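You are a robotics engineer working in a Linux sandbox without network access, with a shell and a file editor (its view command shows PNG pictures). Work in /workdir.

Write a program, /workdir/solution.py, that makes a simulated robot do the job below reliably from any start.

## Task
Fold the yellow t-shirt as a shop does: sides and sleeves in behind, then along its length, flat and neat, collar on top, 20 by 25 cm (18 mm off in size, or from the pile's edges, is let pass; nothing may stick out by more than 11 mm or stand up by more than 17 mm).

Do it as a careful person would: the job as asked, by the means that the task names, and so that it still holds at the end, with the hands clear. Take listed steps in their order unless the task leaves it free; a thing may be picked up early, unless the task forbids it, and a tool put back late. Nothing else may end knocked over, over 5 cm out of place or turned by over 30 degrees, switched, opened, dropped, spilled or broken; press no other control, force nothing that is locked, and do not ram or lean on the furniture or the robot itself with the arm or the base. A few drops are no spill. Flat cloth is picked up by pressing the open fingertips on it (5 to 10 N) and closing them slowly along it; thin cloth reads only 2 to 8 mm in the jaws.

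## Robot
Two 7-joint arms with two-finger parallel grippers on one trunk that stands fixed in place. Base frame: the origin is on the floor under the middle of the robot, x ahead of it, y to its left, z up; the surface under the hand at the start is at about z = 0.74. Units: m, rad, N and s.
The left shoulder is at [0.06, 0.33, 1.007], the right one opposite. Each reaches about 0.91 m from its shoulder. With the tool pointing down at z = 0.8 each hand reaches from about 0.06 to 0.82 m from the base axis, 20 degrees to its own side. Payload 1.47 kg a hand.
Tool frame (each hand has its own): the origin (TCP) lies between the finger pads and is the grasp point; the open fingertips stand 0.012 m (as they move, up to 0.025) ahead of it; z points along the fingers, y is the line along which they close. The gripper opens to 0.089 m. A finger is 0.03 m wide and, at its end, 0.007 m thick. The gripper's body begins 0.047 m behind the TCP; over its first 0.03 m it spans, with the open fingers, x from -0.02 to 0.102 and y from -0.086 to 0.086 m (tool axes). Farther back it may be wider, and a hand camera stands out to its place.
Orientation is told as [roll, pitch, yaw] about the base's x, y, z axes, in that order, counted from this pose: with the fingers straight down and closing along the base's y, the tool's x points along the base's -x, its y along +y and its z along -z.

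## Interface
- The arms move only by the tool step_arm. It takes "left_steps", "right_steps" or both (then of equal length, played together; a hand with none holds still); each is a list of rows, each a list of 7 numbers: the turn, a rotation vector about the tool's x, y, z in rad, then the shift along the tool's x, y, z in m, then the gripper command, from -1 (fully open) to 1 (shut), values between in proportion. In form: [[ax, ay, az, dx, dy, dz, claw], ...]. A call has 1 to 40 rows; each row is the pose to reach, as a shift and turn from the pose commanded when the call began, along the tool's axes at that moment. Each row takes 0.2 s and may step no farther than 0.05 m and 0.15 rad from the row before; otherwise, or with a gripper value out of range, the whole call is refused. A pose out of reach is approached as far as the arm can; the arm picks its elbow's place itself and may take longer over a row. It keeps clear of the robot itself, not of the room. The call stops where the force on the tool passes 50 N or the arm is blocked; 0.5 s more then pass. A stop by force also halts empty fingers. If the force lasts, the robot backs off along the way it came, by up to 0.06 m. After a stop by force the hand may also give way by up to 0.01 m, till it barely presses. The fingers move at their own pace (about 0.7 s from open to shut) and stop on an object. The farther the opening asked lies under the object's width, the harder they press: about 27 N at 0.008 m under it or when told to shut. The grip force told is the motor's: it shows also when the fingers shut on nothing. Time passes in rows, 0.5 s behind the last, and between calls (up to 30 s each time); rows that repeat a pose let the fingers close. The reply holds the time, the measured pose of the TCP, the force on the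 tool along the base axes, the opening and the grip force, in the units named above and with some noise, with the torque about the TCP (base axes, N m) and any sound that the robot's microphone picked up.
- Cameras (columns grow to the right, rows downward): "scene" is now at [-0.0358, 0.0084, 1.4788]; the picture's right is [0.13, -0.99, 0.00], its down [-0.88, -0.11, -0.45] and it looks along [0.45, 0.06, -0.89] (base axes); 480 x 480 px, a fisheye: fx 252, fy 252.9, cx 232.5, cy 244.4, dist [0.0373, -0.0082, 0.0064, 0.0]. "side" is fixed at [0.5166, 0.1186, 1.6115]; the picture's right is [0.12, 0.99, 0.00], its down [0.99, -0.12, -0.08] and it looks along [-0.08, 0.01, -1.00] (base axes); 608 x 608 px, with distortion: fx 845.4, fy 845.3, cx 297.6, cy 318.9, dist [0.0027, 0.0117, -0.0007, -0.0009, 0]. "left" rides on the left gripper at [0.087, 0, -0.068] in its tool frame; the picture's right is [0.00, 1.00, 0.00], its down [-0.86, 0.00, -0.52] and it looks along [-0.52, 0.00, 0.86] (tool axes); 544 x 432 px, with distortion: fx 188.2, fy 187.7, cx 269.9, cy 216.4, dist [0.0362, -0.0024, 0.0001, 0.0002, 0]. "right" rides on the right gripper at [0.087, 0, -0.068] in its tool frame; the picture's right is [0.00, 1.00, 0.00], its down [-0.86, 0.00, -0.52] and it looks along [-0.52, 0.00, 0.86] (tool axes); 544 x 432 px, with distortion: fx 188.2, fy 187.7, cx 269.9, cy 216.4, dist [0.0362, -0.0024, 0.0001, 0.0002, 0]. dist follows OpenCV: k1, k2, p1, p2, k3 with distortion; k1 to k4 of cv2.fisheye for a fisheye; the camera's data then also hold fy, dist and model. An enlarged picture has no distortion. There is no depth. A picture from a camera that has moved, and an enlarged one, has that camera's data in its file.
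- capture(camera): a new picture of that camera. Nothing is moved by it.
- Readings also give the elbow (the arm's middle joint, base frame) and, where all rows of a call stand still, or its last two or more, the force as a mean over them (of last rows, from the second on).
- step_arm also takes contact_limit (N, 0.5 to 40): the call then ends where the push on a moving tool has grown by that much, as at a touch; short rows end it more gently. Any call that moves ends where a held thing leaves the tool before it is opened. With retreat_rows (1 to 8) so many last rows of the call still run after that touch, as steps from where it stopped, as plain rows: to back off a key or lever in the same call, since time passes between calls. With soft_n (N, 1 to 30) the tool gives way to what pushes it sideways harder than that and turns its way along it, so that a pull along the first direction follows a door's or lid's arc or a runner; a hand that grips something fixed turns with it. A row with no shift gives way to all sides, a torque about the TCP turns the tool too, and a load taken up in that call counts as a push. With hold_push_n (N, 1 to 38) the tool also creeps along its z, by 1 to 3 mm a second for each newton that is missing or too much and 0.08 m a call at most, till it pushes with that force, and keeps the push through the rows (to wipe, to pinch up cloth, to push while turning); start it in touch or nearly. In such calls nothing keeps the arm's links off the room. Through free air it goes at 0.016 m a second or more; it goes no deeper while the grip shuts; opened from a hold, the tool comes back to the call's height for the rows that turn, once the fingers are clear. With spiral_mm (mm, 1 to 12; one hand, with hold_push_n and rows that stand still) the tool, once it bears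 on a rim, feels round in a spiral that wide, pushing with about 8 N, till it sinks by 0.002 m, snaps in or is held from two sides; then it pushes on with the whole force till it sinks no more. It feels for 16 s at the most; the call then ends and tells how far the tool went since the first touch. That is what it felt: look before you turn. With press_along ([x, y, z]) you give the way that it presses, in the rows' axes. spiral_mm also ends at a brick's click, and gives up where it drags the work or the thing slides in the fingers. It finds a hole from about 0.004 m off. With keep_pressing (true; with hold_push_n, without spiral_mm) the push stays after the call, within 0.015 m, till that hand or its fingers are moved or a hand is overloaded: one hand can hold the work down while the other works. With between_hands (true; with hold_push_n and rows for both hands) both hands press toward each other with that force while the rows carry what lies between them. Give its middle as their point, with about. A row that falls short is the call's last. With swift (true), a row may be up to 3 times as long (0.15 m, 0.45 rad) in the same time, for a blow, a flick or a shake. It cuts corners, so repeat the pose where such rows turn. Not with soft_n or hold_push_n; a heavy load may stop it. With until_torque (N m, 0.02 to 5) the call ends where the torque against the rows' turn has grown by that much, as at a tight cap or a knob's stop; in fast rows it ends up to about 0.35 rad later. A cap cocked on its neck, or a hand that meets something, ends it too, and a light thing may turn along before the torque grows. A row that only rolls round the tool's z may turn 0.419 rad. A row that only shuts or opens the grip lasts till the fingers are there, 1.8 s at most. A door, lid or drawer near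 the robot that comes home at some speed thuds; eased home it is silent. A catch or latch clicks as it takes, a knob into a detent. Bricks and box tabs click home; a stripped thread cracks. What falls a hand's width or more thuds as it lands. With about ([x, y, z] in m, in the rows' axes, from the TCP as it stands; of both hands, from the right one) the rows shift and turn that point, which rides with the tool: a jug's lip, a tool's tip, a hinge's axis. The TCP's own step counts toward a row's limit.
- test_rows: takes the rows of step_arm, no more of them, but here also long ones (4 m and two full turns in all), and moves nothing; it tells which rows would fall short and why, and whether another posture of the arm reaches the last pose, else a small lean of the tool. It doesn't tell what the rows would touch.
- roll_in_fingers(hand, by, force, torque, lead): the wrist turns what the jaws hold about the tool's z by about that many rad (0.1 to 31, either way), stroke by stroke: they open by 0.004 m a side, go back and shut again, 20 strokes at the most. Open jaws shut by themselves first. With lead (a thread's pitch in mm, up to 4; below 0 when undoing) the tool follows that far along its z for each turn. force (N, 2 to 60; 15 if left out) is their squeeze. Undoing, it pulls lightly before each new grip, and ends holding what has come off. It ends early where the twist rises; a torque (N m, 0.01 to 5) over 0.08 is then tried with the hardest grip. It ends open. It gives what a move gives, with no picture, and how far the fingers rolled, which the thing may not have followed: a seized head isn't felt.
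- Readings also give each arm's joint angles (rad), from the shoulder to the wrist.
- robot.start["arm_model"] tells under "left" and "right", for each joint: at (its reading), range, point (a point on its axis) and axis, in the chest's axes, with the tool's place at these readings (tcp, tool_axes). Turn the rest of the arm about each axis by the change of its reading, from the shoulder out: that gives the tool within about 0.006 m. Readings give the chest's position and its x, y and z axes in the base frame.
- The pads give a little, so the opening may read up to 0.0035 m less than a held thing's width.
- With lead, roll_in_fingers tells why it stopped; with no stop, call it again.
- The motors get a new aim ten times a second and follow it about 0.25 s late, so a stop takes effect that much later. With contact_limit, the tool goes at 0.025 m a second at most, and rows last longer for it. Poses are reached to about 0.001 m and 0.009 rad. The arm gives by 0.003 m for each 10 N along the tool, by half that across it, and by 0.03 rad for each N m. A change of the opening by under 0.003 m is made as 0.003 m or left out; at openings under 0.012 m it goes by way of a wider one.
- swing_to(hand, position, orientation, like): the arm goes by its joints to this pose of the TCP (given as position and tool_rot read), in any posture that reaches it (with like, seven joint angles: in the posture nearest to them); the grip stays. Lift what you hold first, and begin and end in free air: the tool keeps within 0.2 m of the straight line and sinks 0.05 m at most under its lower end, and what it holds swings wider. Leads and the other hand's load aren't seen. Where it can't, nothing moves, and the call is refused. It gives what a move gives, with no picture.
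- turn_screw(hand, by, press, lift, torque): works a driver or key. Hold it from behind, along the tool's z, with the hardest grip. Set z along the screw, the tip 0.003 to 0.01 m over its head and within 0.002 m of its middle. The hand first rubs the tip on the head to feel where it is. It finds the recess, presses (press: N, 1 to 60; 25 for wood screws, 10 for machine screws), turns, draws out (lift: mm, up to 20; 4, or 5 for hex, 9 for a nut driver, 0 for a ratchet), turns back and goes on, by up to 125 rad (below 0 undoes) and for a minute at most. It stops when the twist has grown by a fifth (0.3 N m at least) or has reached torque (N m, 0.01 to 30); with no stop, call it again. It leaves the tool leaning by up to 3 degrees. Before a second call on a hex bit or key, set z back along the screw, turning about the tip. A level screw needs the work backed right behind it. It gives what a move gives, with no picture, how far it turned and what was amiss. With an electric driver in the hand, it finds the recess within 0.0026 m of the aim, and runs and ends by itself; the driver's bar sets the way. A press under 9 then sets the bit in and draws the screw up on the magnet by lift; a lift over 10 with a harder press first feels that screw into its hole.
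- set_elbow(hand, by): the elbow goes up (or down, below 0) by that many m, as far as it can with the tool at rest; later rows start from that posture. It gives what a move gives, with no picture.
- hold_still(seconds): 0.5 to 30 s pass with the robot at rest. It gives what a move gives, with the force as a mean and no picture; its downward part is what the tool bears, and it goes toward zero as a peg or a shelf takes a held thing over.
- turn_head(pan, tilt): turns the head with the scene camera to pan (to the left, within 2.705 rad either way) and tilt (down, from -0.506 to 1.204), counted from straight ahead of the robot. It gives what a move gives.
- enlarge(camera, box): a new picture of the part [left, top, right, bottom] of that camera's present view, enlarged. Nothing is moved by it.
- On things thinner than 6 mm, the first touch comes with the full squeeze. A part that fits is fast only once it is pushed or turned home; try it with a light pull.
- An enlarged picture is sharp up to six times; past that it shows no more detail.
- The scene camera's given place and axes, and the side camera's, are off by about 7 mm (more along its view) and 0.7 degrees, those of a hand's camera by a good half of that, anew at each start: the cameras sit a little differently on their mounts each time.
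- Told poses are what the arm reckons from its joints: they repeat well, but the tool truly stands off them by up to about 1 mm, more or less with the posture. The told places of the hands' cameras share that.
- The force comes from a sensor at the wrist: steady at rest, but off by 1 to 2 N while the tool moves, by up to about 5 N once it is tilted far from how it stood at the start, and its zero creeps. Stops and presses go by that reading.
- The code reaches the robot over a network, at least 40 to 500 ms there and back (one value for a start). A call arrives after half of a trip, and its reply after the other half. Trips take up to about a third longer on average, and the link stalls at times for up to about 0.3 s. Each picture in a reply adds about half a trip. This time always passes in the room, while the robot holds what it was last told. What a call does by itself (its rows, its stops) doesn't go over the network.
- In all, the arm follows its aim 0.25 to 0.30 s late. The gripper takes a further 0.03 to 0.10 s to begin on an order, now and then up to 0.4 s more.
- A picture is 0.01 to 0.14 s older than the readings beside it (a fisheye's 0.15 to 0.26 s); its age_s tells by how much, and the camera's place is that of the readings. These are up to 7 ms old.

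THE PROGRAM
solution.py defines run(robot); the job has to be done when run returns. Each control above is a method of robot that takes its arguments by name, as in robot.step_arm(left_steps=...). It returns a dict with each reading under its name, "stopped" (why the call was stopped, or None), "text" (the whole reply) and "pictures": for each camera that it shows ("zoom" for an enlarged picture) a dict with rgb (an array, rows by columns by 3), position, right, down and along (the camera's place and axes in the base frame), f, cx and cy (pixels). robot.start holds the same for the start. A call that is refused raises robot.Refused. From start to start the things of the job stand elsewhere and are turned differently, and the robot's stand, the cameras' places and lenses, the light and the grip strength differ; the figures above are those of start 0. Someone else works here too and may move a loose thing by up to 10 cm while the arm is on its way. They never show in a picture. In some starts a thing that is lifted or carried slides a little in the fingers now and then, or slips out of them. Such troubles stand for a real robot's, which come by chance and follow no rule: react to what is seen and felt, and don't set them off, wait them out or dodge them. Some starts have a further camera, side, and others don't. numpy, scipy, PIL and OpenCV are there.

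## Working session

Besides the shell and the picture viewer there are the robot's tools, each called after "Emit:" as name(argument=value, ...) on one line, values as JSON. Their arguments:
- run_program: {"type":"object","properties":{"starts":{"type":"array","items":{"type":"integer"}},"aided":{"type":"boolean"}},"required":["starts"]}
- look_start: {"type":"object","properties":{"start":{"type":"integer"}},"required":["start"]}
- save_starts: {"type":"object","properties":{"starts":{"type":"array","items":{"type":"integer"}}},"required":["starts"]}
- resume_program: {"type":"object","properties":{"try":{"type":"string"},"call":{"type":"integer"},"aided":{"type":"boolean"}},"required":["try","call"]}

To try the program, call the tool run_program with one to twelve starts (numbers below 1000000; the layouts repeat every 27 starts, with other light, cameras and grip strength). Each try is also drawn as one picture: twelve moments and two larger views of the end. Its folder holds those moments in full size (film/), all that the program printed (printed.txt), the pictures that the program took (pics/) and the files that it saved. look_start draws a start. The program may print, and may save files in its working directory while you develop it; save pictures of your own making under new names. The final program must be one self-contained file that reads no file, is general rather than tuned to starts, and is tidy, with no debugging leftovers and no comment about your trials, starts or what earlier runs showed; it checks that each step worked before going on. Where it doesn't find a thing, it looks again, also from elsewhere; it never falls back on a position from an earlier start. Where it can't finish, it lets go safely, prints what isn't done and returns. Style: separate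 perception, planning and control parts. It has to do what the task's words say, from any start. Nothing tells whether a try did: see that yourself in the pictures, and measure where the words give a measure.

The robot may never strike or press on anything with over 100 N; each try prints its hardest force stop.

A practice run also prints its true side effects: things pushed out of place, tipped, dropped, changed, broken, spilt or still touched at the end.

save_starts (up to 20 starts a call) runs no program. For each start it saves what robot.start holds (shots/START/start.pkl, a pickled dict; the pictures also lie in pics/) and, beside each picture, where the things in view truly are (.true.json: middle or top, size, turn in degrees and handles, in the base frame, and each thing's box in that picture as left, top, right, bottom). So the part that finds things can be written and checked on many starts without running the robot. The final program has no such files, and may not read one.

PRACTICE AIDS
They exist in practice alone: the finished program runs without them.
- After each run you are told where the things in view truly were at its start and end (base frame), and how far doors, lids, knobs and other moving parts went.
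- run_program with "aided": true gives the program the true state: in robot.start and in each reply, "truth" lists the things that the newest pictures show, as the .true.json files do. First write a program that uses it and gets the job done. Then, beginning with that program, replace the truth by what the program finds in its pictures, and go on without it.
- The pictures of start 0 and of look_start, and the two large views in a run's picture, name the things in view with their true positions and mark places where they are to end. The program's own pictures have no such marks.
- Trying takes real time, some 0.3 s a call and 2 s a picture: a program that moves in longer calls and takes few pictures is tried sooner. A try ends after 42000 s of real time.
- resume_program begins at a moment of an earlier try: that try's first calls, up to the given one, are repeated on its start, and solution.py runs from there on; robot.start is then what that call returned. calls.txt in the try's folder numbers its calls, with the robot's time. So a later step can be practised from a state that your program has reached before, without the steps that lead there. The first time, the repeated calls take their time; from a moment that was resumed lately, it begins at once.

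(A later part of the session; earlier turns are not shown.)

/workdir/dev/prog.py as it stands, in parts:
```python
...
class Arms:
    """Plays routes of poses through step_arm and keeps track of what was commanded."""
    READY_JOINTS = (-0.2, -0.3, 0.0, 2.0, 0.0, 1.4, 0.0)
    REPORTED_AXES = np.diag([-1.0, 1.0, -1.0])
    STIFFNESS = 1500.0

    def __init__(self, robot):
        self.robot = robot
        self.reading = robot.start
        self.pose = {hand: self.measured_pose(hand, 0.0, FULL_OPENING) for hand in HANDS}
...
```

View /workdir/dev/t.png

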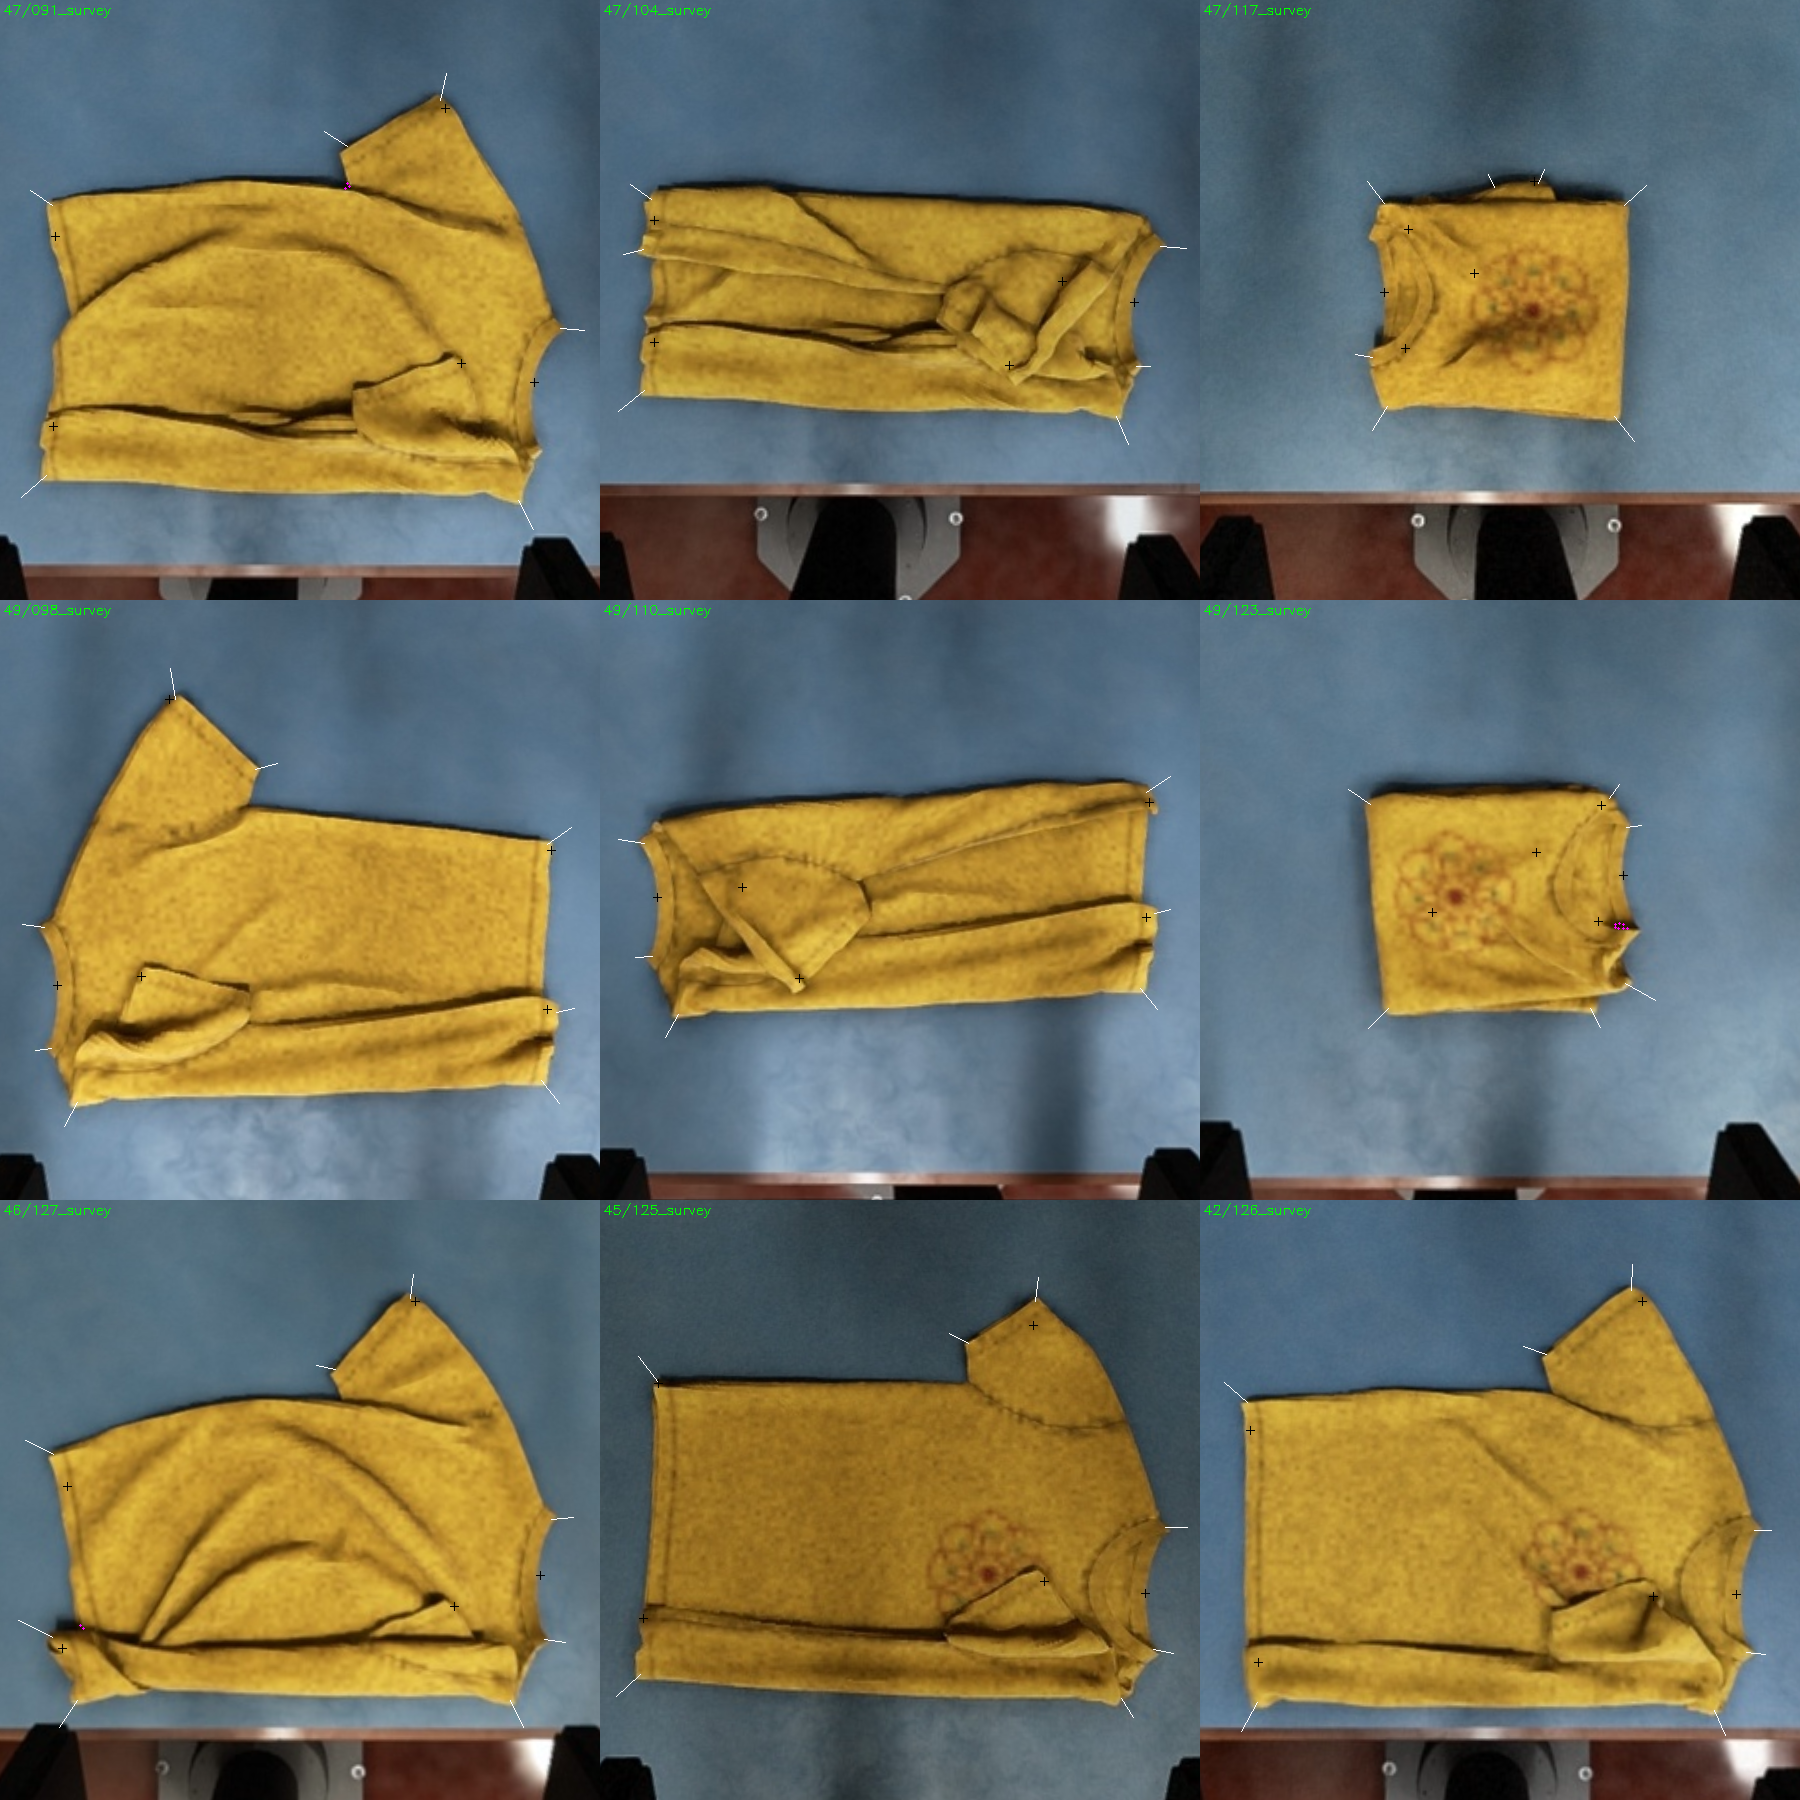

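```bash
cd /workdir/dev; for k in 47 46 49 45 42; do echo "== $k"; awk '/^lay_by_side/{p=1} /^fold_second|^open_out/{p=0} p' ../runs/010_start$k/log.txt | grep -v TEXT | sed 's/ q\[[^]]*\]//g; s/ w[0-9]* / /; s/step_arm//; s/the force on the tool.*//' | cut -c1-210 | grep -v '^take\|^hang_and' | head -32; done
```

```text
== 47
lay_by_side t 96.1 [[0.516, -0.016, 0.755], [0.346, 0.188, 0.742], [0.699, 0.045, 0.746], [0.35, -0.353, 0.757]] [0.599, -0.219, 0.742] top 0.768 open 0.72
   grips {'left': ([0.356, 0.192], [-0.76, 0.65]), 'right': ([0.67, -0.092], [0.76, -0.65])}
  [58]  t99.0 |l [0.359, 0.189, 0.847] F[-0.7, 0.7, 0.1] o0.0451 |r [0.67, -0.092, 0.849] F[0.4, 0.0, 1.3] o0.0451 
  [61]  t101.2 |l [0.362, 0.188, 0.765] F[-2.7, 1.5, 11.6] o0.0462 |r [0.669, -0.092, 0.765] F[-1.7, -0.9, 6.1] o0.0459 
  [62]  t103.1 |l [0.38, 0.173, 0.767] F[-1.8, 2.1, 9.3] o0.0056 |r [0.653, -0.079, 0.767] F[1.1, -0.4, 5.5] o0.0048 
  [63]  t108.6 |l [0.811, 0.188, 1.25] F[0.3, 0.7, -1.1] o0.0048 |r [0.836, -0.188, 1.21] F[-0.1, 0.4, 0.2] o0.0030 
  [65]  t111.0 |l [0.809, 0.211, 1.249] F[0.1, -0.6, -1.1] o0.0052 |r [0.838, -0.21, 1.209] F[-0.3, 2.1, 0.2] o0.0030 stopped in row 6 (right hand): 
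  [66]  t111.9 |l [0.809, 0.204, 1.25] F[0.0, 0.4, -0.8] o0.0048 |r [0.837, -0.203, 1.209] F[-0.2, 0.6, -0.2] o0.0030 
  [67]  t116.9 |l [0.412, 0.2, 0.822] F[-0.2, 0.1, 0.0] o0.0048 |r [0.409, -0.199, 0.784] F[-0.2, 0.4, -0.1] o0.0030 
  [69]  t119.2 |l [0.452, 0.201, 0.782] F[-0.3, 0.3, 0.0] o0.0048 
  [70]  t121.5 |l [0.451, 0.236, 0.887] F[-0.4, 0.4, -0.5] o0.0400 |r [0.409, -0.233, 0.889] F[-0.1, 0.4, -0.2] o0.0400 
survey t 121.5 [[0.61, 0.232, 0.742], [0.447, 0.22, 0.748], [0.49, -0.154, 0.758], [0.75, -0.127, 0.741]] [0.483, -0.235, 0.742] top 0.77 open 0.7
  [71]  t124.5 |l [0.421, 0.5, 1.041] F[-0.3, 0.6, 0.0] o0.0884 |r [0.419, -0.5, 1.043] F[-0.1, 0.6, 0.0] o0.0888 
  [73]  t128.8 |r [0.511, -0.003, 1.169] F[-0.1, 0.2, -0.5] o0.0888 
lay_by_side t 128.8 [[0.61, 0.232, 0.742], [0.447, 0.22, 0.748], [0.49, -0.154, 0.758], [0.75, -0.127, 0.741]] [0.483, -0.235, 0.742] top 0.77 open 0.7
   grips {'left': ([0.605, 0.231], [-0.06, 1.0]), 'right': ([0.625, -0.203], [0.06, -1.0])}
  [75]  t132.5 |l [0.607, 0.23, 0.849] F[-0.2, 0.1, -0.1] o0.0451 |r [0.623, -0.2, 0.849] F[0.2, 0.1, -0.2] o0.0451 
  [78]  t134.7 |l [0.607, 0.231, 0.765] F[-2.3, 0.4, 5.2] o0.0451 |r [0.623, -0.198, 0.765] F[-1.8, -0.4, 5.0] o0.0455 
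  [79]  t136.6 |l [0.609, 0.209, 0.766] F[-0.4, 1.4, 4.4] o0.0022 |r [0.623, -0.177, 0.767] F[-0.3, -1.1, 4.5] o0.0037 
  [80]  t141.5 |l [0.797, 0.12, 1.249] F[-0.1, 0.6, -0.4] o0.0022 |r [0.845, -0.266, 1.209] F[0.1, 0.5, -0.2] o0.0033 
  [82]  t143.7 |l [0.794, 0.138, 1.249] F[0.0, -1.0, -1.2] o0.0022 |r [0.848, -0.284, 1.21] F[-0.7, 2.3, -0.2] o0.0033 stopped in row 6 (left hand): 
  [83]  t145.4 |l [0.795, 0.131, 1.251] F[0.2, 0.4, -0.9] o0.0022 |r [0.847, -0.277, 1.209] F[-0.5, 0.8, -0.2] o0.0033 
  [84]  t149.7 |l [0.411, 0.127, 0.823] F[-0.3, 0.3, 0.2] o0.0022 |r [0.41, -0.273, 0.782] F[-0.7, 0.5, -0.1] o0.0033 
  [86]  t151.2 |l [0.452, 0.127, 0.784] F[-0.4, -0.3, 0.0] o0.0022 
  [87]  t153.5 |l [0.451, 0.162, 0.888] F[-0.5, 0.1, -0.1] o0.0400 |r [0.41, -0.309, 0.886] F[-0.4, 0.0, 0.3] o0.0396 
survey t 153.5 [[0.454, 0.14, 0.748], [0.631, 0.138, 0.742], [0.751, -0.226, 0.742], [0.513, -0.241, 0.746]] [0.495, -0.309, 0.742] top 0.773 open 0.73
  [88]  t156.1 |l [0.421, 0.502, 1.043] F[-0.2, 0.4, 0.3] o0.0888 |r [0.42, -0.5, 1.041] F[0.0, 0.1, -0.2] o0.0888 
  [90]  t160.0 |r [0.522, -0.086, 1.167] F[-0.1, 0.4, -0.1] o0.0888 
== 46
lay_by_side t 197.2 [[0.399, 0.159, 0.767], [0.447, 0.004, 0.741], [0.444, -0.341, 0.75], [0.69, 0.022, 0.747]] [0.585, -0.245, 0.742] top 0.776 open 0.57
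   grips {'left': ([0.382, 0.185], [-0.72, 0.69]), 'right': ([0.656, -0.11], [0.72, -0.69])}
  [112]  t200.8 |l [0.382, 0.18, 0.85] F[-0.3, 0.5, -0.2] o0.0452 |r [0.654, -0.108, 0.849] F[0.3, 0.0, -0.2] o0.0452 
  [115]  t202.9 |l [0.394, 0.169, 0.765] F[-0.4, 0.1, 6.4] o0.0456 |r [0.654, -0.109, 0.765] F[-0.3, -0.8, 4.2] o0.0452 
  [116]  t204.7 |l [0.41, 0.154, 0.768] F[-1.9, 2.2, 9.0] o0.0041 |r [0.639, -0.094, 0.767] F[1.2, -1.3, 4.5] o0.0041 
  [117]  t210.2 |l [0.802, 0.097, 1.235] F[-0.2, -0.4, -0.7] o0.0027 |r [0.845, -0.244, 1.209] F[0.7, 0.0, -0.3] o0.0024 
  [119]  t213.0 |l [0.798, 0.126, 1.234] F[0.6, -1.5, -0.3] o0.0032 |r [0.849, -0.274, 1.209] F[0.5, 1.5, -0.3] o0.0024 
  [120]  t218.0 |l [0.427, 0.118, 0.809] F[-0.5, -0.7, 0.2] o0.0032 |r [0.427, -0.272, 0.782] F[0.6, 0.6, 0.1] o0.0024 
  [122]  t219.4 |l [0.452, 0.118, 0.784] F[-0.7, -1.0, 0.3] o0.0032 
  [123]  t221.4 |l [0.452, 0.154, 0.889] F[-0.7, 0.2, 0.0] o0.0399 |r [0.426, -0.308, 0.886] F[0.3, 0.0, -0.5] o0.0396 
survey t 221.4 [[0.449, 0.136, 0.76], [0.601, 0.131, 0.742], [0.773, -0.194, 0.741], [0.489, -0.23, 0.753]] [0.518, -0.31, 0.743] top 0.772 open 0.69
  [124]  t224.0 |l [0.418, 0.498, 1.043] F[-0.2, 0.0, -0.1] o0.0887 |r [0.42, -0.501, 1.041] F[0.6, -0.2, -0.2] o0.0887 
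  [126]  t226.9 |r [0.525, -0.091, 1.167] F[0.6, 0.3, -0.2] o0.0887 
== 49
lay_by_side t 140.8 [[0.475, -0.027, 0.742], [0.341, -0.209, 0.742], [0.703, -0.048, 0.746], [0.338, 0.33, 0.747]] [0.599, 0.218, 0.742] top 0.771 open 0.73
   grips {'right': ([0.337, -0.201], [-0.74, -0.67]), 'left': ([0.674, 0.091], [0.74, 0.67])}
  [82]  t144.3 |l [0.673, 0.089, 0.85] F[0.1, -0.2, 0.0] o0.0448 |r [0.34, -0.195, 0.848] F[0.0, -0.5, 0.3] o0.0451 
  [85]  t146.0 |l [0.673, 0.088, 0.765] F[-1.2, 0.2, 4.1] o0.0448 |r [0.343, -0.194, 0.766] F[0.8, 0.2, 8.7] o0.0464 
  [86]  t147.8 |l [0.657, 0.074, 0.767] F[1.2, 0.3, 3.9] o0.0027 |r [0.358, -0.18, 0.769] F[-2.6, -3.5, 15.1] o0.0051 
  [87]  t153.2 |l [0.845, 0.272, 1.211] F[-0.2, -0.7, -0.3] o0.0027 |r [0.793, -0.127, 1.251] F[2.1, -1.3, -0.7] o0.0027 
  [89]  t155.0 |l [0.848, 0.286, 1.21] F[-0.1, -2.5, -0.1] o0.0027 |r [0.79, -0.141, 1.251] F[2.5, 0.2, -0.8] o0.0032 stopped in row 5 (right hand): 
  [90]  t156.6 |l [0.847, 0.279, 1.21] F[-0.1, -0.9, -0.6] o0.0027 |r [0.791, -0.134, 1.25] F[2.3, -1.4, -0.8] o0.0027 
  [91]  t161.5 |l [0.408, 0.278, 0.783] F[0.5, -0.6, 0.2] o0.0027 |r [0.413, -0.127, 0.821] F[0.2, 0.1, 0.2] o0.0027 
  [93]  t162.8 |r [0.453, -0.127, 0.781] F[-0.5, 0.0, 0.4] o0.0027 
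  [94]  t164.8 |l [0.409, 0.314, 0.887] F[-0.1, -0.2, -0.2] o0.0400 |r [0.452, -0.162, 0.886] F[0.0, -0.4, 0.1] o0.0400 
survey t 164.8 [[0.606, -0.143, 0.742], [0.458, -0.14, 0.757], [0.489, 0.239, 0.745], [0.747, 0.213, 0.741]] [0.48, 0.318, 0.742] top 0.774 open 0.69
  [95]  t167.3 |l [0.42, 0.502, 1.042] F[0.3, -0.2, 0.0] o0.0888 |r [0.42, -0.499, 1.04] F[-0.2, -0.1, 0.4] o0.0888 
  [97]  t170.9 |l [0.494, 0.109, 1.169] F[0.2, -0.4, -0.2] o0.0888 
== 45
lay_by_side t 206.2 [[0.332, 0.11, 0.742], [0.657, 0.182, 0.745], [0.831, -0.146, 0.747], [0.327, -0.265, 0.749]] [0.599, -0.298, 0.742] top 0.761 open 0.95
   grips {'left': ([0.655, 0.178], [-0.22, 0.97]), 'right': ([0.73, -0.238], [0.22, -0.97])}
  [108]  t210.1 |l [0.657, 0.178, 0.848] F[-0.3, -0.1, -0.3] o0.0455 |r [0.729, -0.232, 0.85] F[0.0, 0.1, -0.2] o0.0444 
  [109] swing_to t214.6 |l [0.655, 0.176, 0.848] F[-0.1, 0.1, -0.2] o0.0455 
  [112]  t216.8 |l [0.656, 0.178, 0.765] F[-0.9, 0.0, 5.0] o0.0455 |r [0.729, -0.233, 0.765] F[-0.8, 0.4, 1.9] o0.0444 
  [113]  t218.7 |l [0.661, 0.156, 0.766] F[-0.8, 1.6, 4.9] o0.0052 |r [0.725, -0.212, 0.766] F[-0.2, -1.1, 4.5] o0.0048 
  [114]  t223.1 |l [0.816, 0.19, 1.249] F[-0.3, 0.2, -0.9] o0.0048 |r [0.836, -0.19, 1.21] F[0.1, 0.0, -1.0] o0.0044 
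  [116]  t225.5 |l [0.814, 0.213, 1.249] F[0.1, -1.9, -0.2] o0.0048 |r [0.837, -0.213, 1.21] F[-0.6, 1.9, -0.9] o0.0048 stopped in row 6 (right hand): 
  [117]  t226.6 |l [0.814, 0.206, 1.249] F[-0.2, -0.6, -0.5] o0.0048 |r [0.836, -0.206, 1.21] F[0.2, 0.0, -0.8] o0.0044 
  [118]  t231.6 |l [0.411, 0.204, 0.822] F[-0.2, -0.7, -0.4] o0.0048 |r [0.409, -0.204, 0.784] F[0.2, 0.9, -0.5] o0.0044 
  [120]  t233.1 |l [0.451, 0.204, 0.782] F[-0.5, -1.1, -0.5] o0.0048 
  [121]  t235.4 |l [0.451, 0.239, 0.887] F[-0.3, 0.1, -0.2] o0.0400 |r [0.409, -0.239, 0.889] F[0.0, 0.3, 0.1] o0.0396 
survey t 235.4 [[0.677, 0.203, 0.752], [0.457, 0.217, 0.752], [0.492, -0.157, 0.745], [0.731, -0.147, 0.745]] [0.481, -0.251, 0.742] top 0.77 open 0.77
  [122]  t237.8 |l [0.421, 0.502, 1.043] F[-0.5, 0.0, -0.2] o0.0888 |r [0.42, -0.502, 1.044] F[0.7, 0.2, 0.3] o0.0888 
  [124]  t241.3 |r [0.5, -0.011, 1.168] F[0.3, -0.3, -0.1] o0.0888 
lay_by_side t 241.3 [[0.677, 0.203, 0.752], [0.457, 0.217, 0.752], [0.492, -0.157, 0.745], [0.731, -0.147, 0.745]] [0.481, -0.251, 0.742] top 0.77 open 0.77
   grips {'left': ([0.665, 0.206], [0.07, 1.0]), 'right': ([0.629, -0.236], [-0.07, -1.0])}
  [126]  t245.2 |l [0.666, 0.207, 0.849] F[-0.5, -0.1, -0.6] o0.0448 |r [0.629, -0.235, 0.85] F[-0.2, 0.3, -0.2] o0.0444 
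END 245.2 {'name': 'yellow t-shirt', 'centre': [0.521, -0.041, 0.745], 'corners': [[0.4, 0.222, 0.746], [0.382, -0.229, 0.747], [0.706, -0.201, 0.742], [0.678, 0.205, 0.742]], 'top_z': 0.77, 'own_corners': [[0.
prepare@0 open_out@42 open_out@96 open_out@153 flip@206 first@241 LIMIT
== 42
lay_by_side t 203.8 [[0.496, -0.005, 0.752], [0.399, 0.192, 0.742], [0.69, 0.03, 0.749], [0.457, -0.323, 0.771]] [0.576, -0.23, 0.742] top 0.776 open 0.61
   grips {'left': ([0.408, 0.19], [-0.72, 0.7]), 'right': ([0.66, -0.108], [0.72, -0.7])}
  [111]  t207.4 |l [0.409, 0.189, 0.848] F[1.0, 0.4, 0.0] o0.0448 |r [0.658, -0.106, 0.85] F[0.1, 0.0, -0.2] o0.0448 
  [114]  t209.1 |l [0.407, 0.191, 0.765] F[-1.5, 0.0, 10.0] o0.0456 |r [0.652, -0.101, 0.764] F[0.3, 0.0, 1.9] o0.0448 
  [115]  t211.0 |l [0.423, 0.176, 0.767] F[-1.5, 0.9, 8.6] o0.0034 |r [0.638, -0.087, 0.766] F[0.9, -1.3, 4.8] o0.0049 
  [116]  t216.2 |l [0.82, 0.172, 1.235] F[1.3, 0.9, 0.5] o0.0034 |r [0.831, -0.171, 1.21] F[0.1, 0.3, -3.2] o0.0027 
  [118]  t218.1 |l [0.82, 0.201, 1.234] F[1.6, 0.3, 1.0] o0.0034 |r [0.832, -0.201, 1.21] F[0.1, 0.8, -3.3] o0.0027 
  [119]  t223.0 |l [0.426, 0.197, 0.808] F[0.9, -0.4, 0.0] o0.0034 |r [0.424, -0.197, 0.784] F[0.4, 0.3, -0.4] o0.0027 
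  [121]  t225.0 |l [0.45, 0.197, 0.783] F[0.8, -0.5, 0.2] o0.0034 
  [122]  t227.0 |l [0.449, 0.232, 0.887] F[0.8, 0.1, 0.3] o0.0395 |r [0.424, -0.233, 0.888] F[0.2, -0.2, -0.4] o0.0399 
survey t 227.0 [[0.653, 0.215, 0.742], [0.436, 0.207, 0.751], [0.498, -0.161, 0.745], [0.773, -0.151, 0.741]] [0.5, -0.239, 0.742] top 0.782 open 0.76
  [123]  t229.8 |l [0.421, 0.5, 1.041] F[0.9, 0.2, 0.1] o0.0885 |r [0.42, -0.501, 1.043] F[0.5, -0.1, -0.4] o0.0885 
  [125]  t233.8 |r [0.518, -0.006, 1.169] F[0.4, -0.1, -0.9] o0.0885 
lay_by_side t 233.8 [[0.653, 0.215, 0.742], [0.436, 0.207, 0.751], [0.498, -0.161, 0.745], [0.773, -0.151, 0.741]] [0.5, -0.239, 0.742] top 0.782 open 0.76
   grips {'left': ([0.664, 0.217], [0.02, 1.0]), 'right': ([0.654, -0.22], [-0.02, -1.0])}
  [127]  t237.6 |l [0.664, 0.215, 0.849] F[0.8, 0.1, 0.0] o0.0445 |r [0.654, -0.22, 0.849] F[0.4, 0.1, -0.4] o0.0448 
  [128] swing_to t241.7 |l [0.664, 0.216, 0.85] F[1.1, 0.2, 0.2] o0.0448 
  [131]  t243.4 |l [0.665, 0.214, 0.765] F[-2.2, 0.2, 6.5] o0.0448 |r [0.654, -0.216, 0.764] F[-0.4, -0.4, 3.6] o0.0452 
  [132]  t245.2 |l [0.666, 0.194, 0.767] F[0.3, 1.4, 5.5] o0.0034 |r [0.654, -0.194, 0.766] F[0.3, -1.4, 2.9] o0.0030 
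END 245.2 {'name': 'yellow t-shirt', 'centre': [0.534, -0.03, 0.746], 'corners': [[0.68, 0.191, 0.742], [0.4, 0.211, 0.752], [0.397, -0.219, 0.751], [0.773, -0.152, 0.741]], 'top_z': 0.782, 'own_corners': [[0.6
prepare@0 open_out@38 open_out@91 open_out@149 flip@204 first@234 LIMIT
```

```bash
cd /workdir/dev; ls ../runs/010_start4{2,5,6}/*hang_and_lay_film* | sed 's/.*start//' | tr '\n' ' '; python view.py 360 5 010 47,49,46,45,42 'hang_and_lay_film'
```

```text
42/047_hang_and_lay_film_zoom.pkl 42/051_hang_and_lay_film_zoom.pkl 42/074_hang_and_lay_film_zoom.pkl 42/078_hang_and_lay_film_zoom.pkl 42/100_hang_and_lay_film_zoom.pkl 42/104_hang_and_lay_film_zoom.pkl 42/117_hang_and_lay_film_zoom.pkl 42/120_hang_and_lay_film_zoom.pkl 45/047_hang_and_lay_film_zoom.pkl 45/051_hang_and_lay_film_zoom.pkl 45/073_hang_and_lay_film_zoom.pkl 45/077_hang_and_lay_film_zoom.pkl 45/098_hang_and_lay_film_zoom.pkl 45/102_hang_and_lay_film_zoom.pkl 45/115_hang_and_lay_film_zoom.pkl 45/119_hang_and_lay_film_zoom.pkl 46/047_hang_and_lay_film_zoom.pkl 46/051_hang_and_lay_film_zoom.pkl 46/074_hang_and_lay_film_zoom.pkl 46/078_hang_and_lay_film_zoom.pkl 46/101_hang_and_lay_film_zoom.pkl 46/105_hang_and_lay_film_zoom.pkl 46/118_hang_and_lay_film_zoom.pkl 46/121_hang_and_lay_film_zoom.pkl 
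```

View /workdir/dev/t.png

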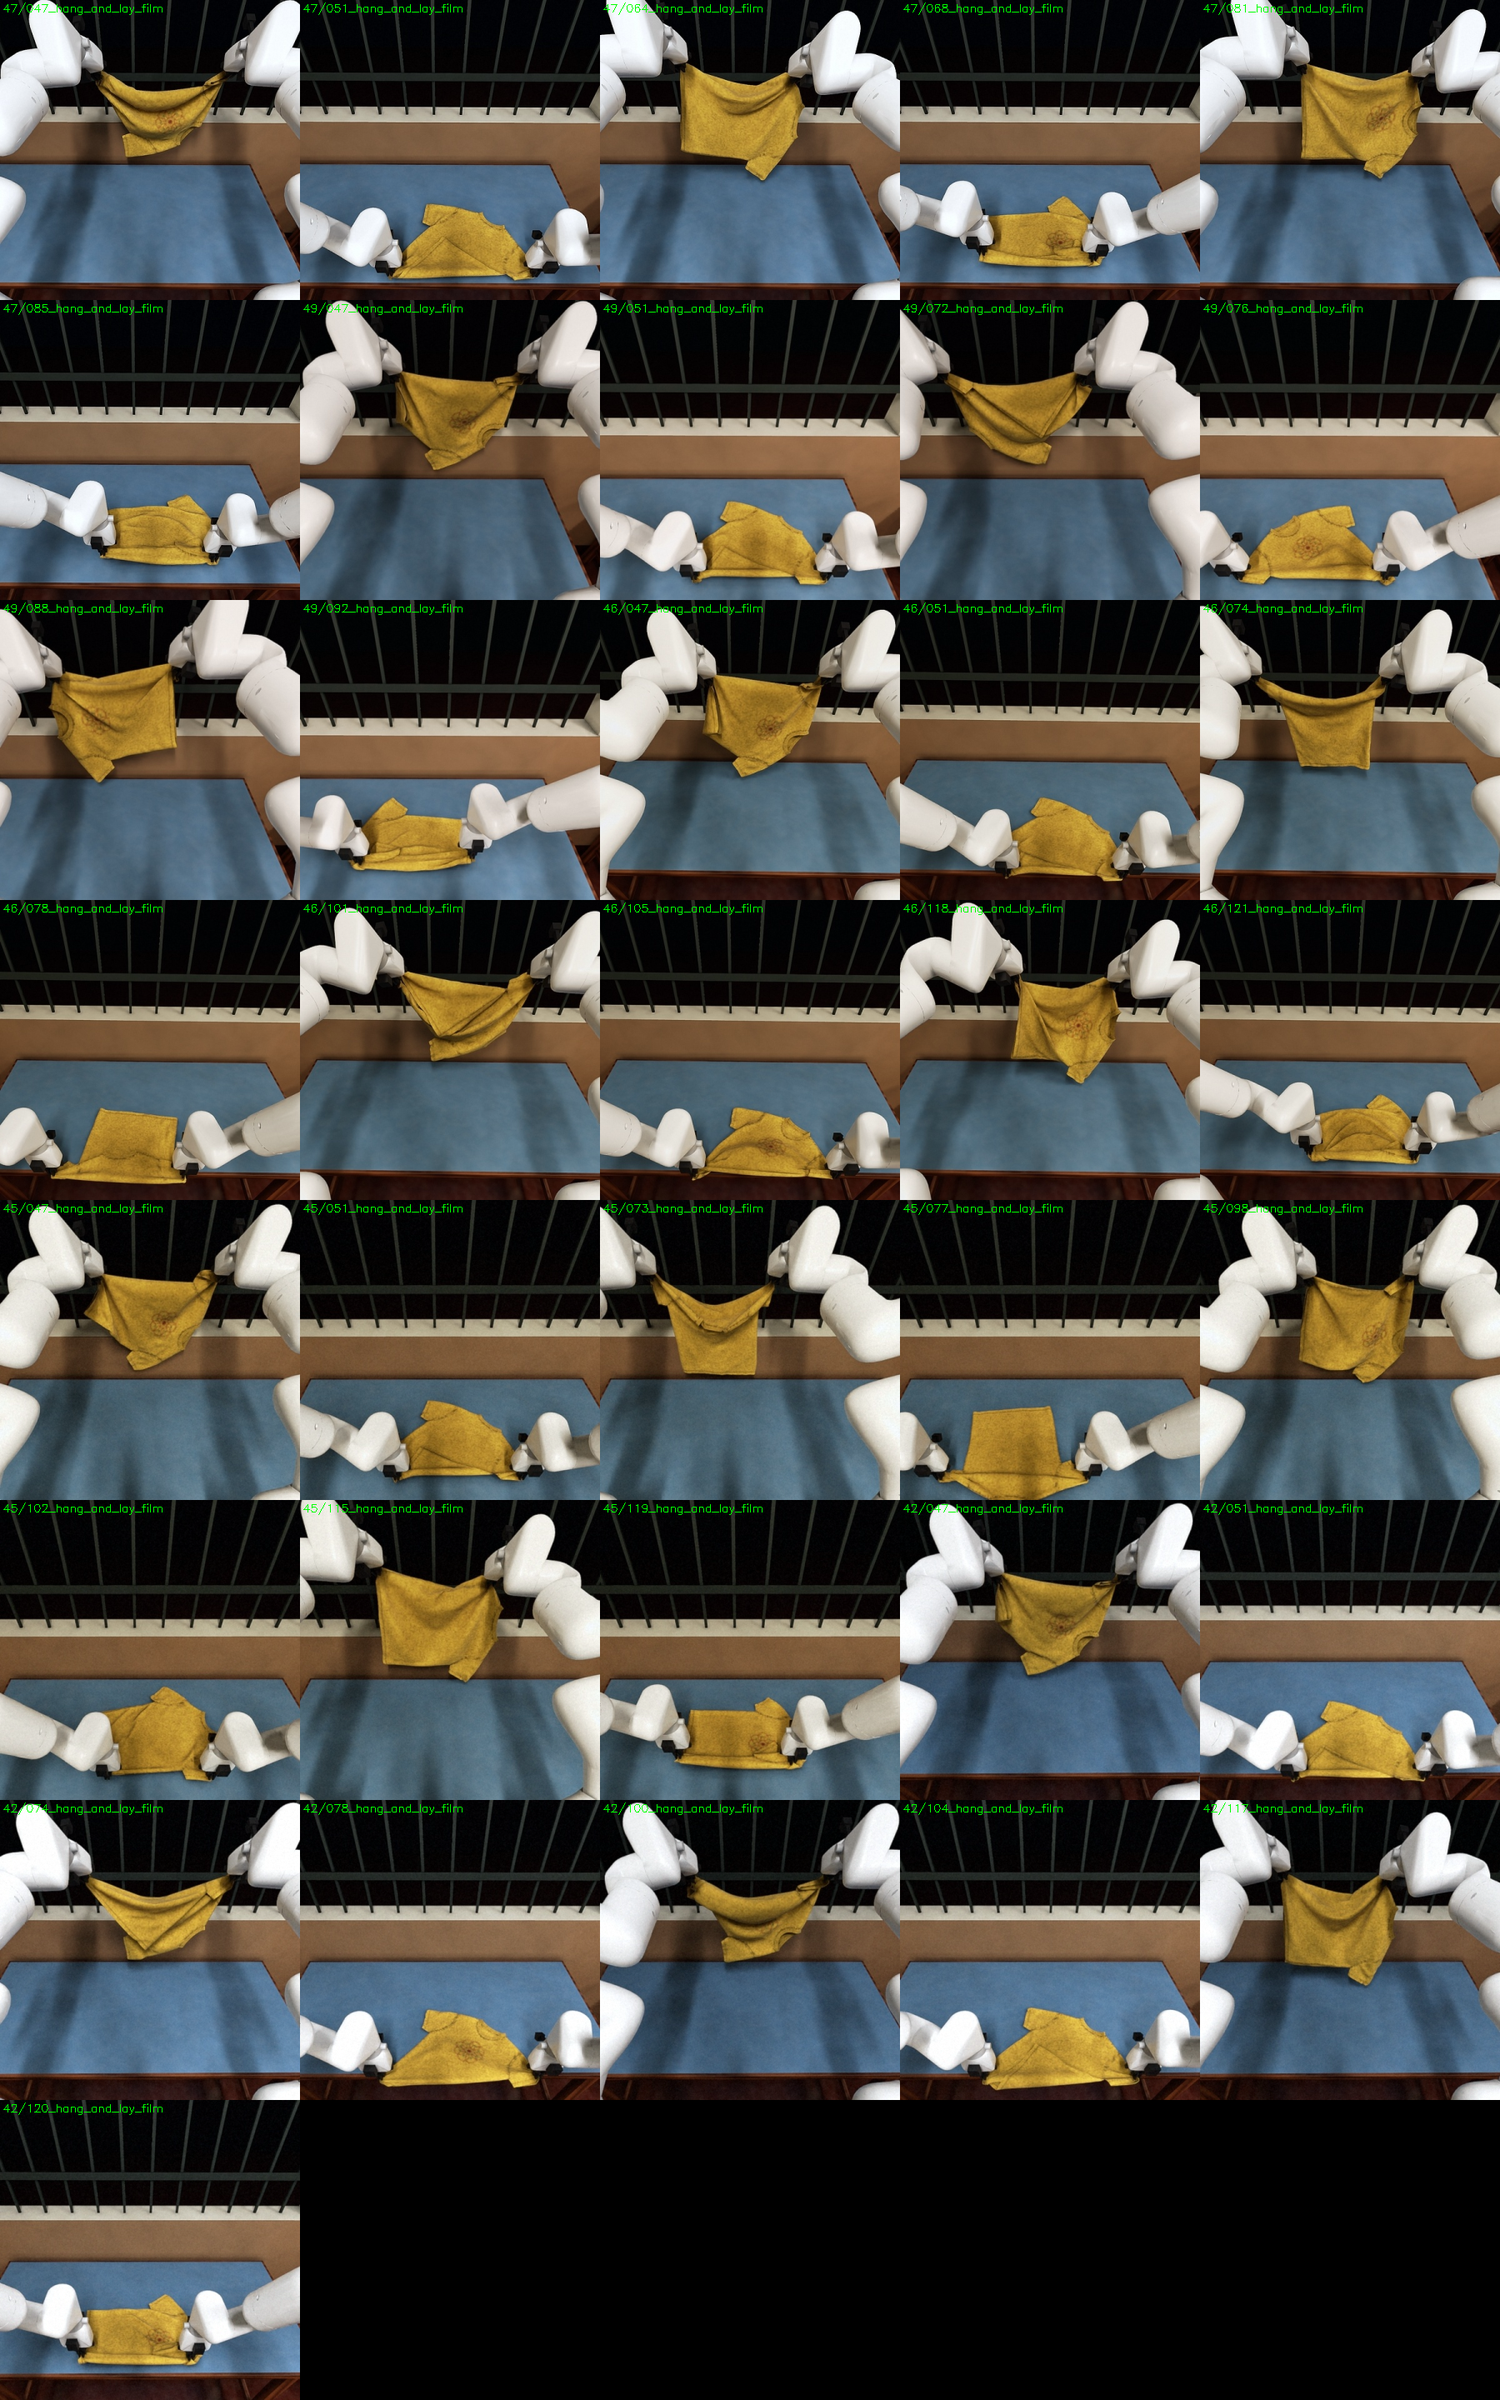

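```bash
cd /workdir/dev; for r in 010_start47 010_start49 009_start24; do grep -h "^END\|top before" ../runs/$r/log.txt | cut -c1-420; awk '/^fold_second/{p=1} p' ../runs/$r/log.txt | grep -v TEXT | sed 's/ q\[[^]]*\]//g; s/ w[0-9]* / /; s/step_arm//; s/the force on the tool.*//' | cut -c1-200 | grep -v '^take\|^hang_and' | head -20; done; python view.py 600 3 010 47,49 'stereo_film|low_film'
```

```text
top before 0.784
END 231.7 {'name': 'yellow t-shirt', 'centre': [0.506, 0.041, 0.755], 'corners': [[0.408, 0.156, 0.755], [0.394, -0.062, 0.752], [0.593, -0.065, 0.752], [0.589, 0.158, 0.751]], 'top_z': 0.784, 'own_corners': [[0.459, 0.136, 0.746], [0.57, 0.133, 0.747], [0.615, 0.016, 0.755], [0.529, 0.072, 0.766]], 'lies_open': 0.25, 'neck': [0.511, 0.156, 0.742]}
fold_second_side t 160.0 [[0.454, 0.14, 0.748], [0.631, 0.138, 0.742], [0.751, -0.226, 0.742], [0.513, -0.241, 0.746]] [0.495, -0.309, 0.742] top 0.773 open 0.73
   grips {'left': ([0.667, 0.116], [1.0, -0.03]), 'right': ([0.741, -0.236], [0.54, -0.84])}
  [92]  t164.3 |l [0.672, 0.117, 0.85] F[-0.3, -0.1, 0.0] o0.0451 |r [0.739, -0.234, 0.849] F[-0.2, 0.1, 0.1] o0.0451 
  [95]  t166.5 |l [0.674, 0.117, 0.765] F[-1.0, 0.8, 3.3] o0.0451 |r [0.739, -0.232, 0.765] F[-1.1, 0.5, 4.3] o0.0451 
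  [96]  t168.4 |l [0.653, 0.118, 0.767] F[0.9, 0.4, 4.2] o0.0030 |r [0.729, -0.214, 0.767] F[0.5, -1.1, 5.0] o0.0044 
  [97]  t173.4 |l [0.54, 0.122, 0.778] F[-0.3, -0.1, -0.4] o0.0030 |r [0.444, -0.208, 0.791] F[-0.1, 0.6, 0.5] o0.0041 
  [99]  t176.9 |l [0.505, 0.123, 0.884] F[-0.3, 0.2, -0.3] o0.0400 |r [0.423, -0.237, 0.894] F[-0.2, 0.4, 0.1] o0.0396 
survey t 176.9 [[0.456, 0.139, 0.748], [0.57, 0.139, 0.752], [0.435, -0.192, 0.773], [0.513, -0.242, 0.745]] [0.494, -0.309, 0.742] top 0.786 open 0.49
  [100]  t181.5 |l [0.421, 0.501, 1.043] F[-0.3, 0.3, 0.2] o0.0888 |r [0.419, -0.5, 1.04] F[0.1, 0.1, 0.3] o0.0888 
  [101] swing_to t185.6 |r [0.42, -0.5, 1.042] F[0.1, 0.4, 0.0] o0.0888 
  [103]  t188.6 |r [0.448, -0.085, 1.167] F[0.1, 0.6, 0.0] o0.0888 
fold_length t 188.6 [[0.456, 0.139, 0.748], [0.57, 0.139, 0.752], [0.435, -0.192, 0.773], [0.513, -0.242, 0.745]] [0.494, -0.309, 0.742] top 0.786 open 0.49
   grips {'right': ([0.561, -0.323], [-0.05, -1.0]), 'left': ([0.408, -0.299], [-0.05, -1.0])}
  [105]  t193.9 |l [0.395, -0.295, 0.85] F[-0.5, 0.2, 0.1] o0.0444 |r [0.56, -0.322, 0.848] F[0.0, 0.2, 0.0] o0.0448 
  [108]  t196.0 |l [0.396, -0.299, 0.769] F[-1.1, 2.5, 7.0] o0.0448 |r [0.562, -0.316, 0.765] F[-2.0, 1.5, 8.8] o0.0459 
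  [109]  t198.0 |l [0.396, -0.279, 0.771] F[-0.6, -1.3, 6.5] o0.0033 |r [0.565, -0.296, 0.768] F[-0.4, -1.2, 9.0] o0.0037 
  [110]  t203.7 |l [0.425, 0.151, 0.784] F[-0.3, 0.5, 0.4] o0.0030 |r [0.581, 0.136, 0.784] F[-0.4, 0.7, 1.2] o0.0033 
  [112]  t206.4 |l [0.426, 0.191, 0.889] F[0.3, 0.6, -0.1] o0.0400 |r [0.582, 0.174, 0.888] F[-0.2, 0.3, 0.3] o0.0396 
  [113]  t208.7 |l [0.421, 0.501, 1.044] F[-0.5, 0.5, 0.0] o0.0888 
survey t 208.7 [[0.459, 0.136, 0.746], [0.57, 0.133, 0.747], [0.615, 0.016, 0.755], [0.529, 0.072, 0.766]] [0.511, 0.156, 0.742] top 0.784 open 0.25
top before 0.778
END 231.9 {'name': 'yellow t-shirt', 'centre': [0.483, -0.034, 0.753], 'corners': [[0.571, 0.078, 0.754], [0.38, 0.054, 0.757], [0.409, -0.163, 0.764], [0.589, -0.136, 0.742]], 'top_z': 0.778, 'own_corners': [[0.572, -0.139, 0.749], [0.464, -0.136, 0.743], [0.528, -0.078, 0.76], [0.472, 0.019, 0.753]], 'lies_open': 0.27, 'neck': [0.507, -0.159, 0.743]}
fold_second_side t 170.9 [[0.606, -0.143, 0.742], [0.458, -0.14, 0.757], [0.489, 0.239, 0.745], [0.747, 0.213, 0.741]] [0.48, 0.318, 0.742] top 0.774 open 0.69
   grips {'left': ([0.73, 0.223], [0.52, 0.86]), 'right': ([0.616, -0.115], [1.0, -0.03])}
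  [99]  t175.0 |l [0.728, 0.223, 0.849] F[0.3, -0.2, -0.1] o0.0451 |r [0.623, -0.116, 0.849] F[-0.3, -0.4, 0.2] o0.0448 
  [102]  t176.7 |l [0.73, 0.225, 0.766] F[-1.0, 0.1, 4.2] o0.0451 |r [0.625, -0.116, 0.765] F[-0.6, -0.6, 5.0] o0.0451 
  [103]  t178.5 |l [0.718, 0.206, 0.767] F[1.1, 0.6, 4.0] o0.0043 |r [0.604, -0.114, 0.767] F[1.1, -0.6, 5.1] o0.0024 
  [104]  t184.2 |l [0.422, 0.204, 0.792] F[0.6, -0.5, 0.1] o0.0041 |r [0.56, -0.115, 0.777] F[0.9, -1.3, 0.4] o0.0024 
  [106]  t187.1 |l [0.403, 0.232, 0.896] F[0.1, -0.3, -0.1] o0.0405 |r [0.526, -0.119, 0.882] F[0.8, -1.2, 0.1] o0.0405 
survey t 187.1 [[0.569, -0.141, 0.757], [0.462, -0.138, 0.757], [0.49, 0.239, 0.745], [0.405, 0.186, 0.771]] [0.48, 0.318, 0.742] top 0.774 open 0.49
  [107]  t191.6 |l [0.42, 0.501, 1.042] F[0.1, -0.2, 0.1] o0.0888 |r [0.42, -0.499, 1.041] F[-0.3, -0.4, 0.4] o0.0864 
  [109]  t195.0 |l [0.417, 0.11, 1.168] F[0.3, -0.4, 0.0] o0.0888 
fold_length t 195.0 [[0.569, -0.141, 0.757], [0.462, -0.138, 0.757], [0.49, 0.239, 0.745], [0.405, 0.186, 0.771]] [0.48, 0.318, 0.742] top 0.774 open 0.49
   grips {'left': ([0.541, 0.322], [-0.06, 1.0]), 'right': ([0.388, 0.306], [-0.06, 1.0])}
  [111]  t200.8 |l [0.54, 0.321, 0.849] F[0.3, 0.1, 0.2] o0.0440 |r [0.379, 0.304, 0.849] F[1.8, -1.5, 0.2] o0.0443 
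  [114]  t202.5 |l [0.54, 0.33, 0.766] F[-2.0, -0.2, 8.2] o0.0443 |r [0.38, 0.305, 0.769] F[0.3, -3.3, 8.8] o0.0448 
  [115]  t204.3 |l [0.542, 0.309, 0.768] F[-0.2, 1.8, 7.5] o0.0024 |r [0.38, 0.285, 0.771] F[1.8, 0.6, 7.8] o0.0035 
  [116]  t209.2 |l [0.568, -0.144, 0.788] F[-0.4, -0.1, 0.9] o0.0024 |r [0.414, -0.148, 0.783] F[0.8, -0.4, 0.7] o0.0035 
  [118]  t211.5 |l [0.567, -0.181, 0.892] F[0.4, -0.4, 0.2] o0.0397 |r [0.415, -0.189, 0.887] F[0.4, -0.4, -0.3] o0.0400 
  [119]  t213.8 |r [0.42, -0.5, 1.041] F[0.1, -0.6, 0.3] o0.0883 
survey t 213.8 [[0.572, -0.139, 0.749], [0.464, -0.136, 0.743], [0.528, -0.078, 0.76], [0.472, 0.019, 0.753]] [0.507, -0.159, 0.743] top 0.778 open 0.27
  [120]  t217.7 |l [0.419, 0.502, 1.042] F[0.2, -0.2, 0.3] o0.0888 
top before 0.781
END 266.4 {'name': 'yellow t-shirt', 'centre': [0.459, -0.016, 0.752], 'corners': [[0.37, 0.098, 0.749], [0.359, -0.126, 0.761], [0.556, -0.135, 0.743], [0.566, 0.09, 0.758]], 'top_z': 0.781, 'own_corners': [[0.513, -0.126, 0.754], [0.43, -0.106, 0.746], [0.481, -0.066, 0.751], [0.441, -0.003, 0.745]], 'lies_open': 0.28, 'neck': [0.455, -0.14, 0.743]}
fold_second_side t 169.1 [[0.596, -0.141, 0.744], [0.426, -0.111, 0.747], [0.5, 0.267, 0.751], [0.738, 0.219, 0.747]] [0.476, 0.333, 0.742] top 0.772 open 0.72
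   grips {'left': ([0.725, 0.226], [0.52, 0.85]), 'right': ([0.598, -0.112], [1.0, -0.1])}
  [92]  t173.5 |l [0.725, 0.226, 0.85] F[-0.2, 0.0, -0.2] o0.0448 |r [0.602, -0.114, 0.849] F[0.0, -0.2, 0.1] o0.0448 
  [95]  t176.1 |l [0.727, 0.229, 0.765] F[-1.9, 1.2, 5.1] o0.0448 |r [0.605, -0.114, 0.765] F[-0.1, -0.5, 4.7] o0.0448 
  [96]  t178.1 |l [0.716, 0.209, 0.767] F[0.9, 0.9, 4.7] o0.0036 |r [0.582, -0.112, 0.766] F[1.6, -0.4, 4.7] o0.0028 
  [97]  t184.3 |l [0.439, 0.235, 0.79] F[-0.3, 0.3, 0.3] o0.0036 |r [0.522, -0.107, 0.778] F[0.0, -0.4, 0.1] o0.0028 
  [99]  t187.1 |l [0.425, 0.267, 0.894] F[-0.5, -0.2, 0.2] o0.0396 |r [0.487, -0.106, 0.883] F[0.0, -0.3, -0.3] o0.0396 
survey t 187.1 [[0.515, -0.131, 0.756], [0.431, -0.108, 0.746], [0.501, 0.266, 0.751], [0.431, 0.229, 0.775]] [0.477, 0.333, 0.742] top 0.79 open 0.51
  [100]  t192.2 |l [0.421, 0.502, 1.041] F[-0.2, 0.2, 0.2] o0.0888 |r [0.418, -0.5, 1.042] F[-0.1, -0.3, 0.1] o0.0888 
  [101] swing_to t196.4 |l [0.42, 0.5, 1.042] F[-0.3, 0.1, -0.1] o0.0888 
  [103]  t199.8 |l [0.403, 0.104, 1.169] F[-0.1, 0.0, 0.0] o0.0888 
fold_length t 199.8 [[0.515, -0.131, 0.756], [0.431, -0.108, 0.746], [0.501, 0.266, 0.751], [0.431, 0.229, 0.775]] [0.477, 0.333, 0.742] top 0.79 open 0.51
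   grips {'left': ([0.557, 0.319], [0.05, 1.0]), 'right': ([0.403, 0.327], [0.05, 1.0])}
  [105]  t205.6 |l [0.556, 0.318, 0.849] F[-0.6, -0.1, -0.1] o0.0444 |r [0.39, 0.322, 0.85] F[-0.1, -0.2, -0.1] o0.0440 
  [108]  t208.2 |l [0.558, 0.32, 0.766] F[-3.3, 0.3, 8.3] o0.0448 |r [0.39, 0.333, 0.77] F[-0.6, -3.0, 8.7] o0.0444 
  [109]  t210.3 |l [0.558, 0.299, 0.769] F[-0.6, 2.2, 7.0] o0.0048 |r [0.393, 0.314, 0.772] F[-0.1, 1.9, 7.5] o0.0024 
  [110]  t215.2 |l [0.535, -0.115, 0.788] F[-0.5, -0.1, -0.1] o0.0040 |r [0.38, -0.125, 0.784] F[0.4, -0.2, 0.1] o0.0024 
  [112]  t218.8 |l [0.533, -0.154, 0.892] F[-0.5, -0.3, 0.1] o0.0400 |r [0.378, -0.164, 0.888] F[-0.2, -0.3, -0.1] o0.0396 
  [113]  t221.5 |r [0.418, -0.5, 1.042] F[-0.1, -0.1, 0.2] o0.0884 
survey t 221.5 [[0.513, -0.127, 0.754], [0.43, -0.106, 0.746], [0.481, -0.066, 0.752], [0.441, -0.003, 0.745]] [0.454, -0.141, 0.743] top 0.781 open 0.28
```

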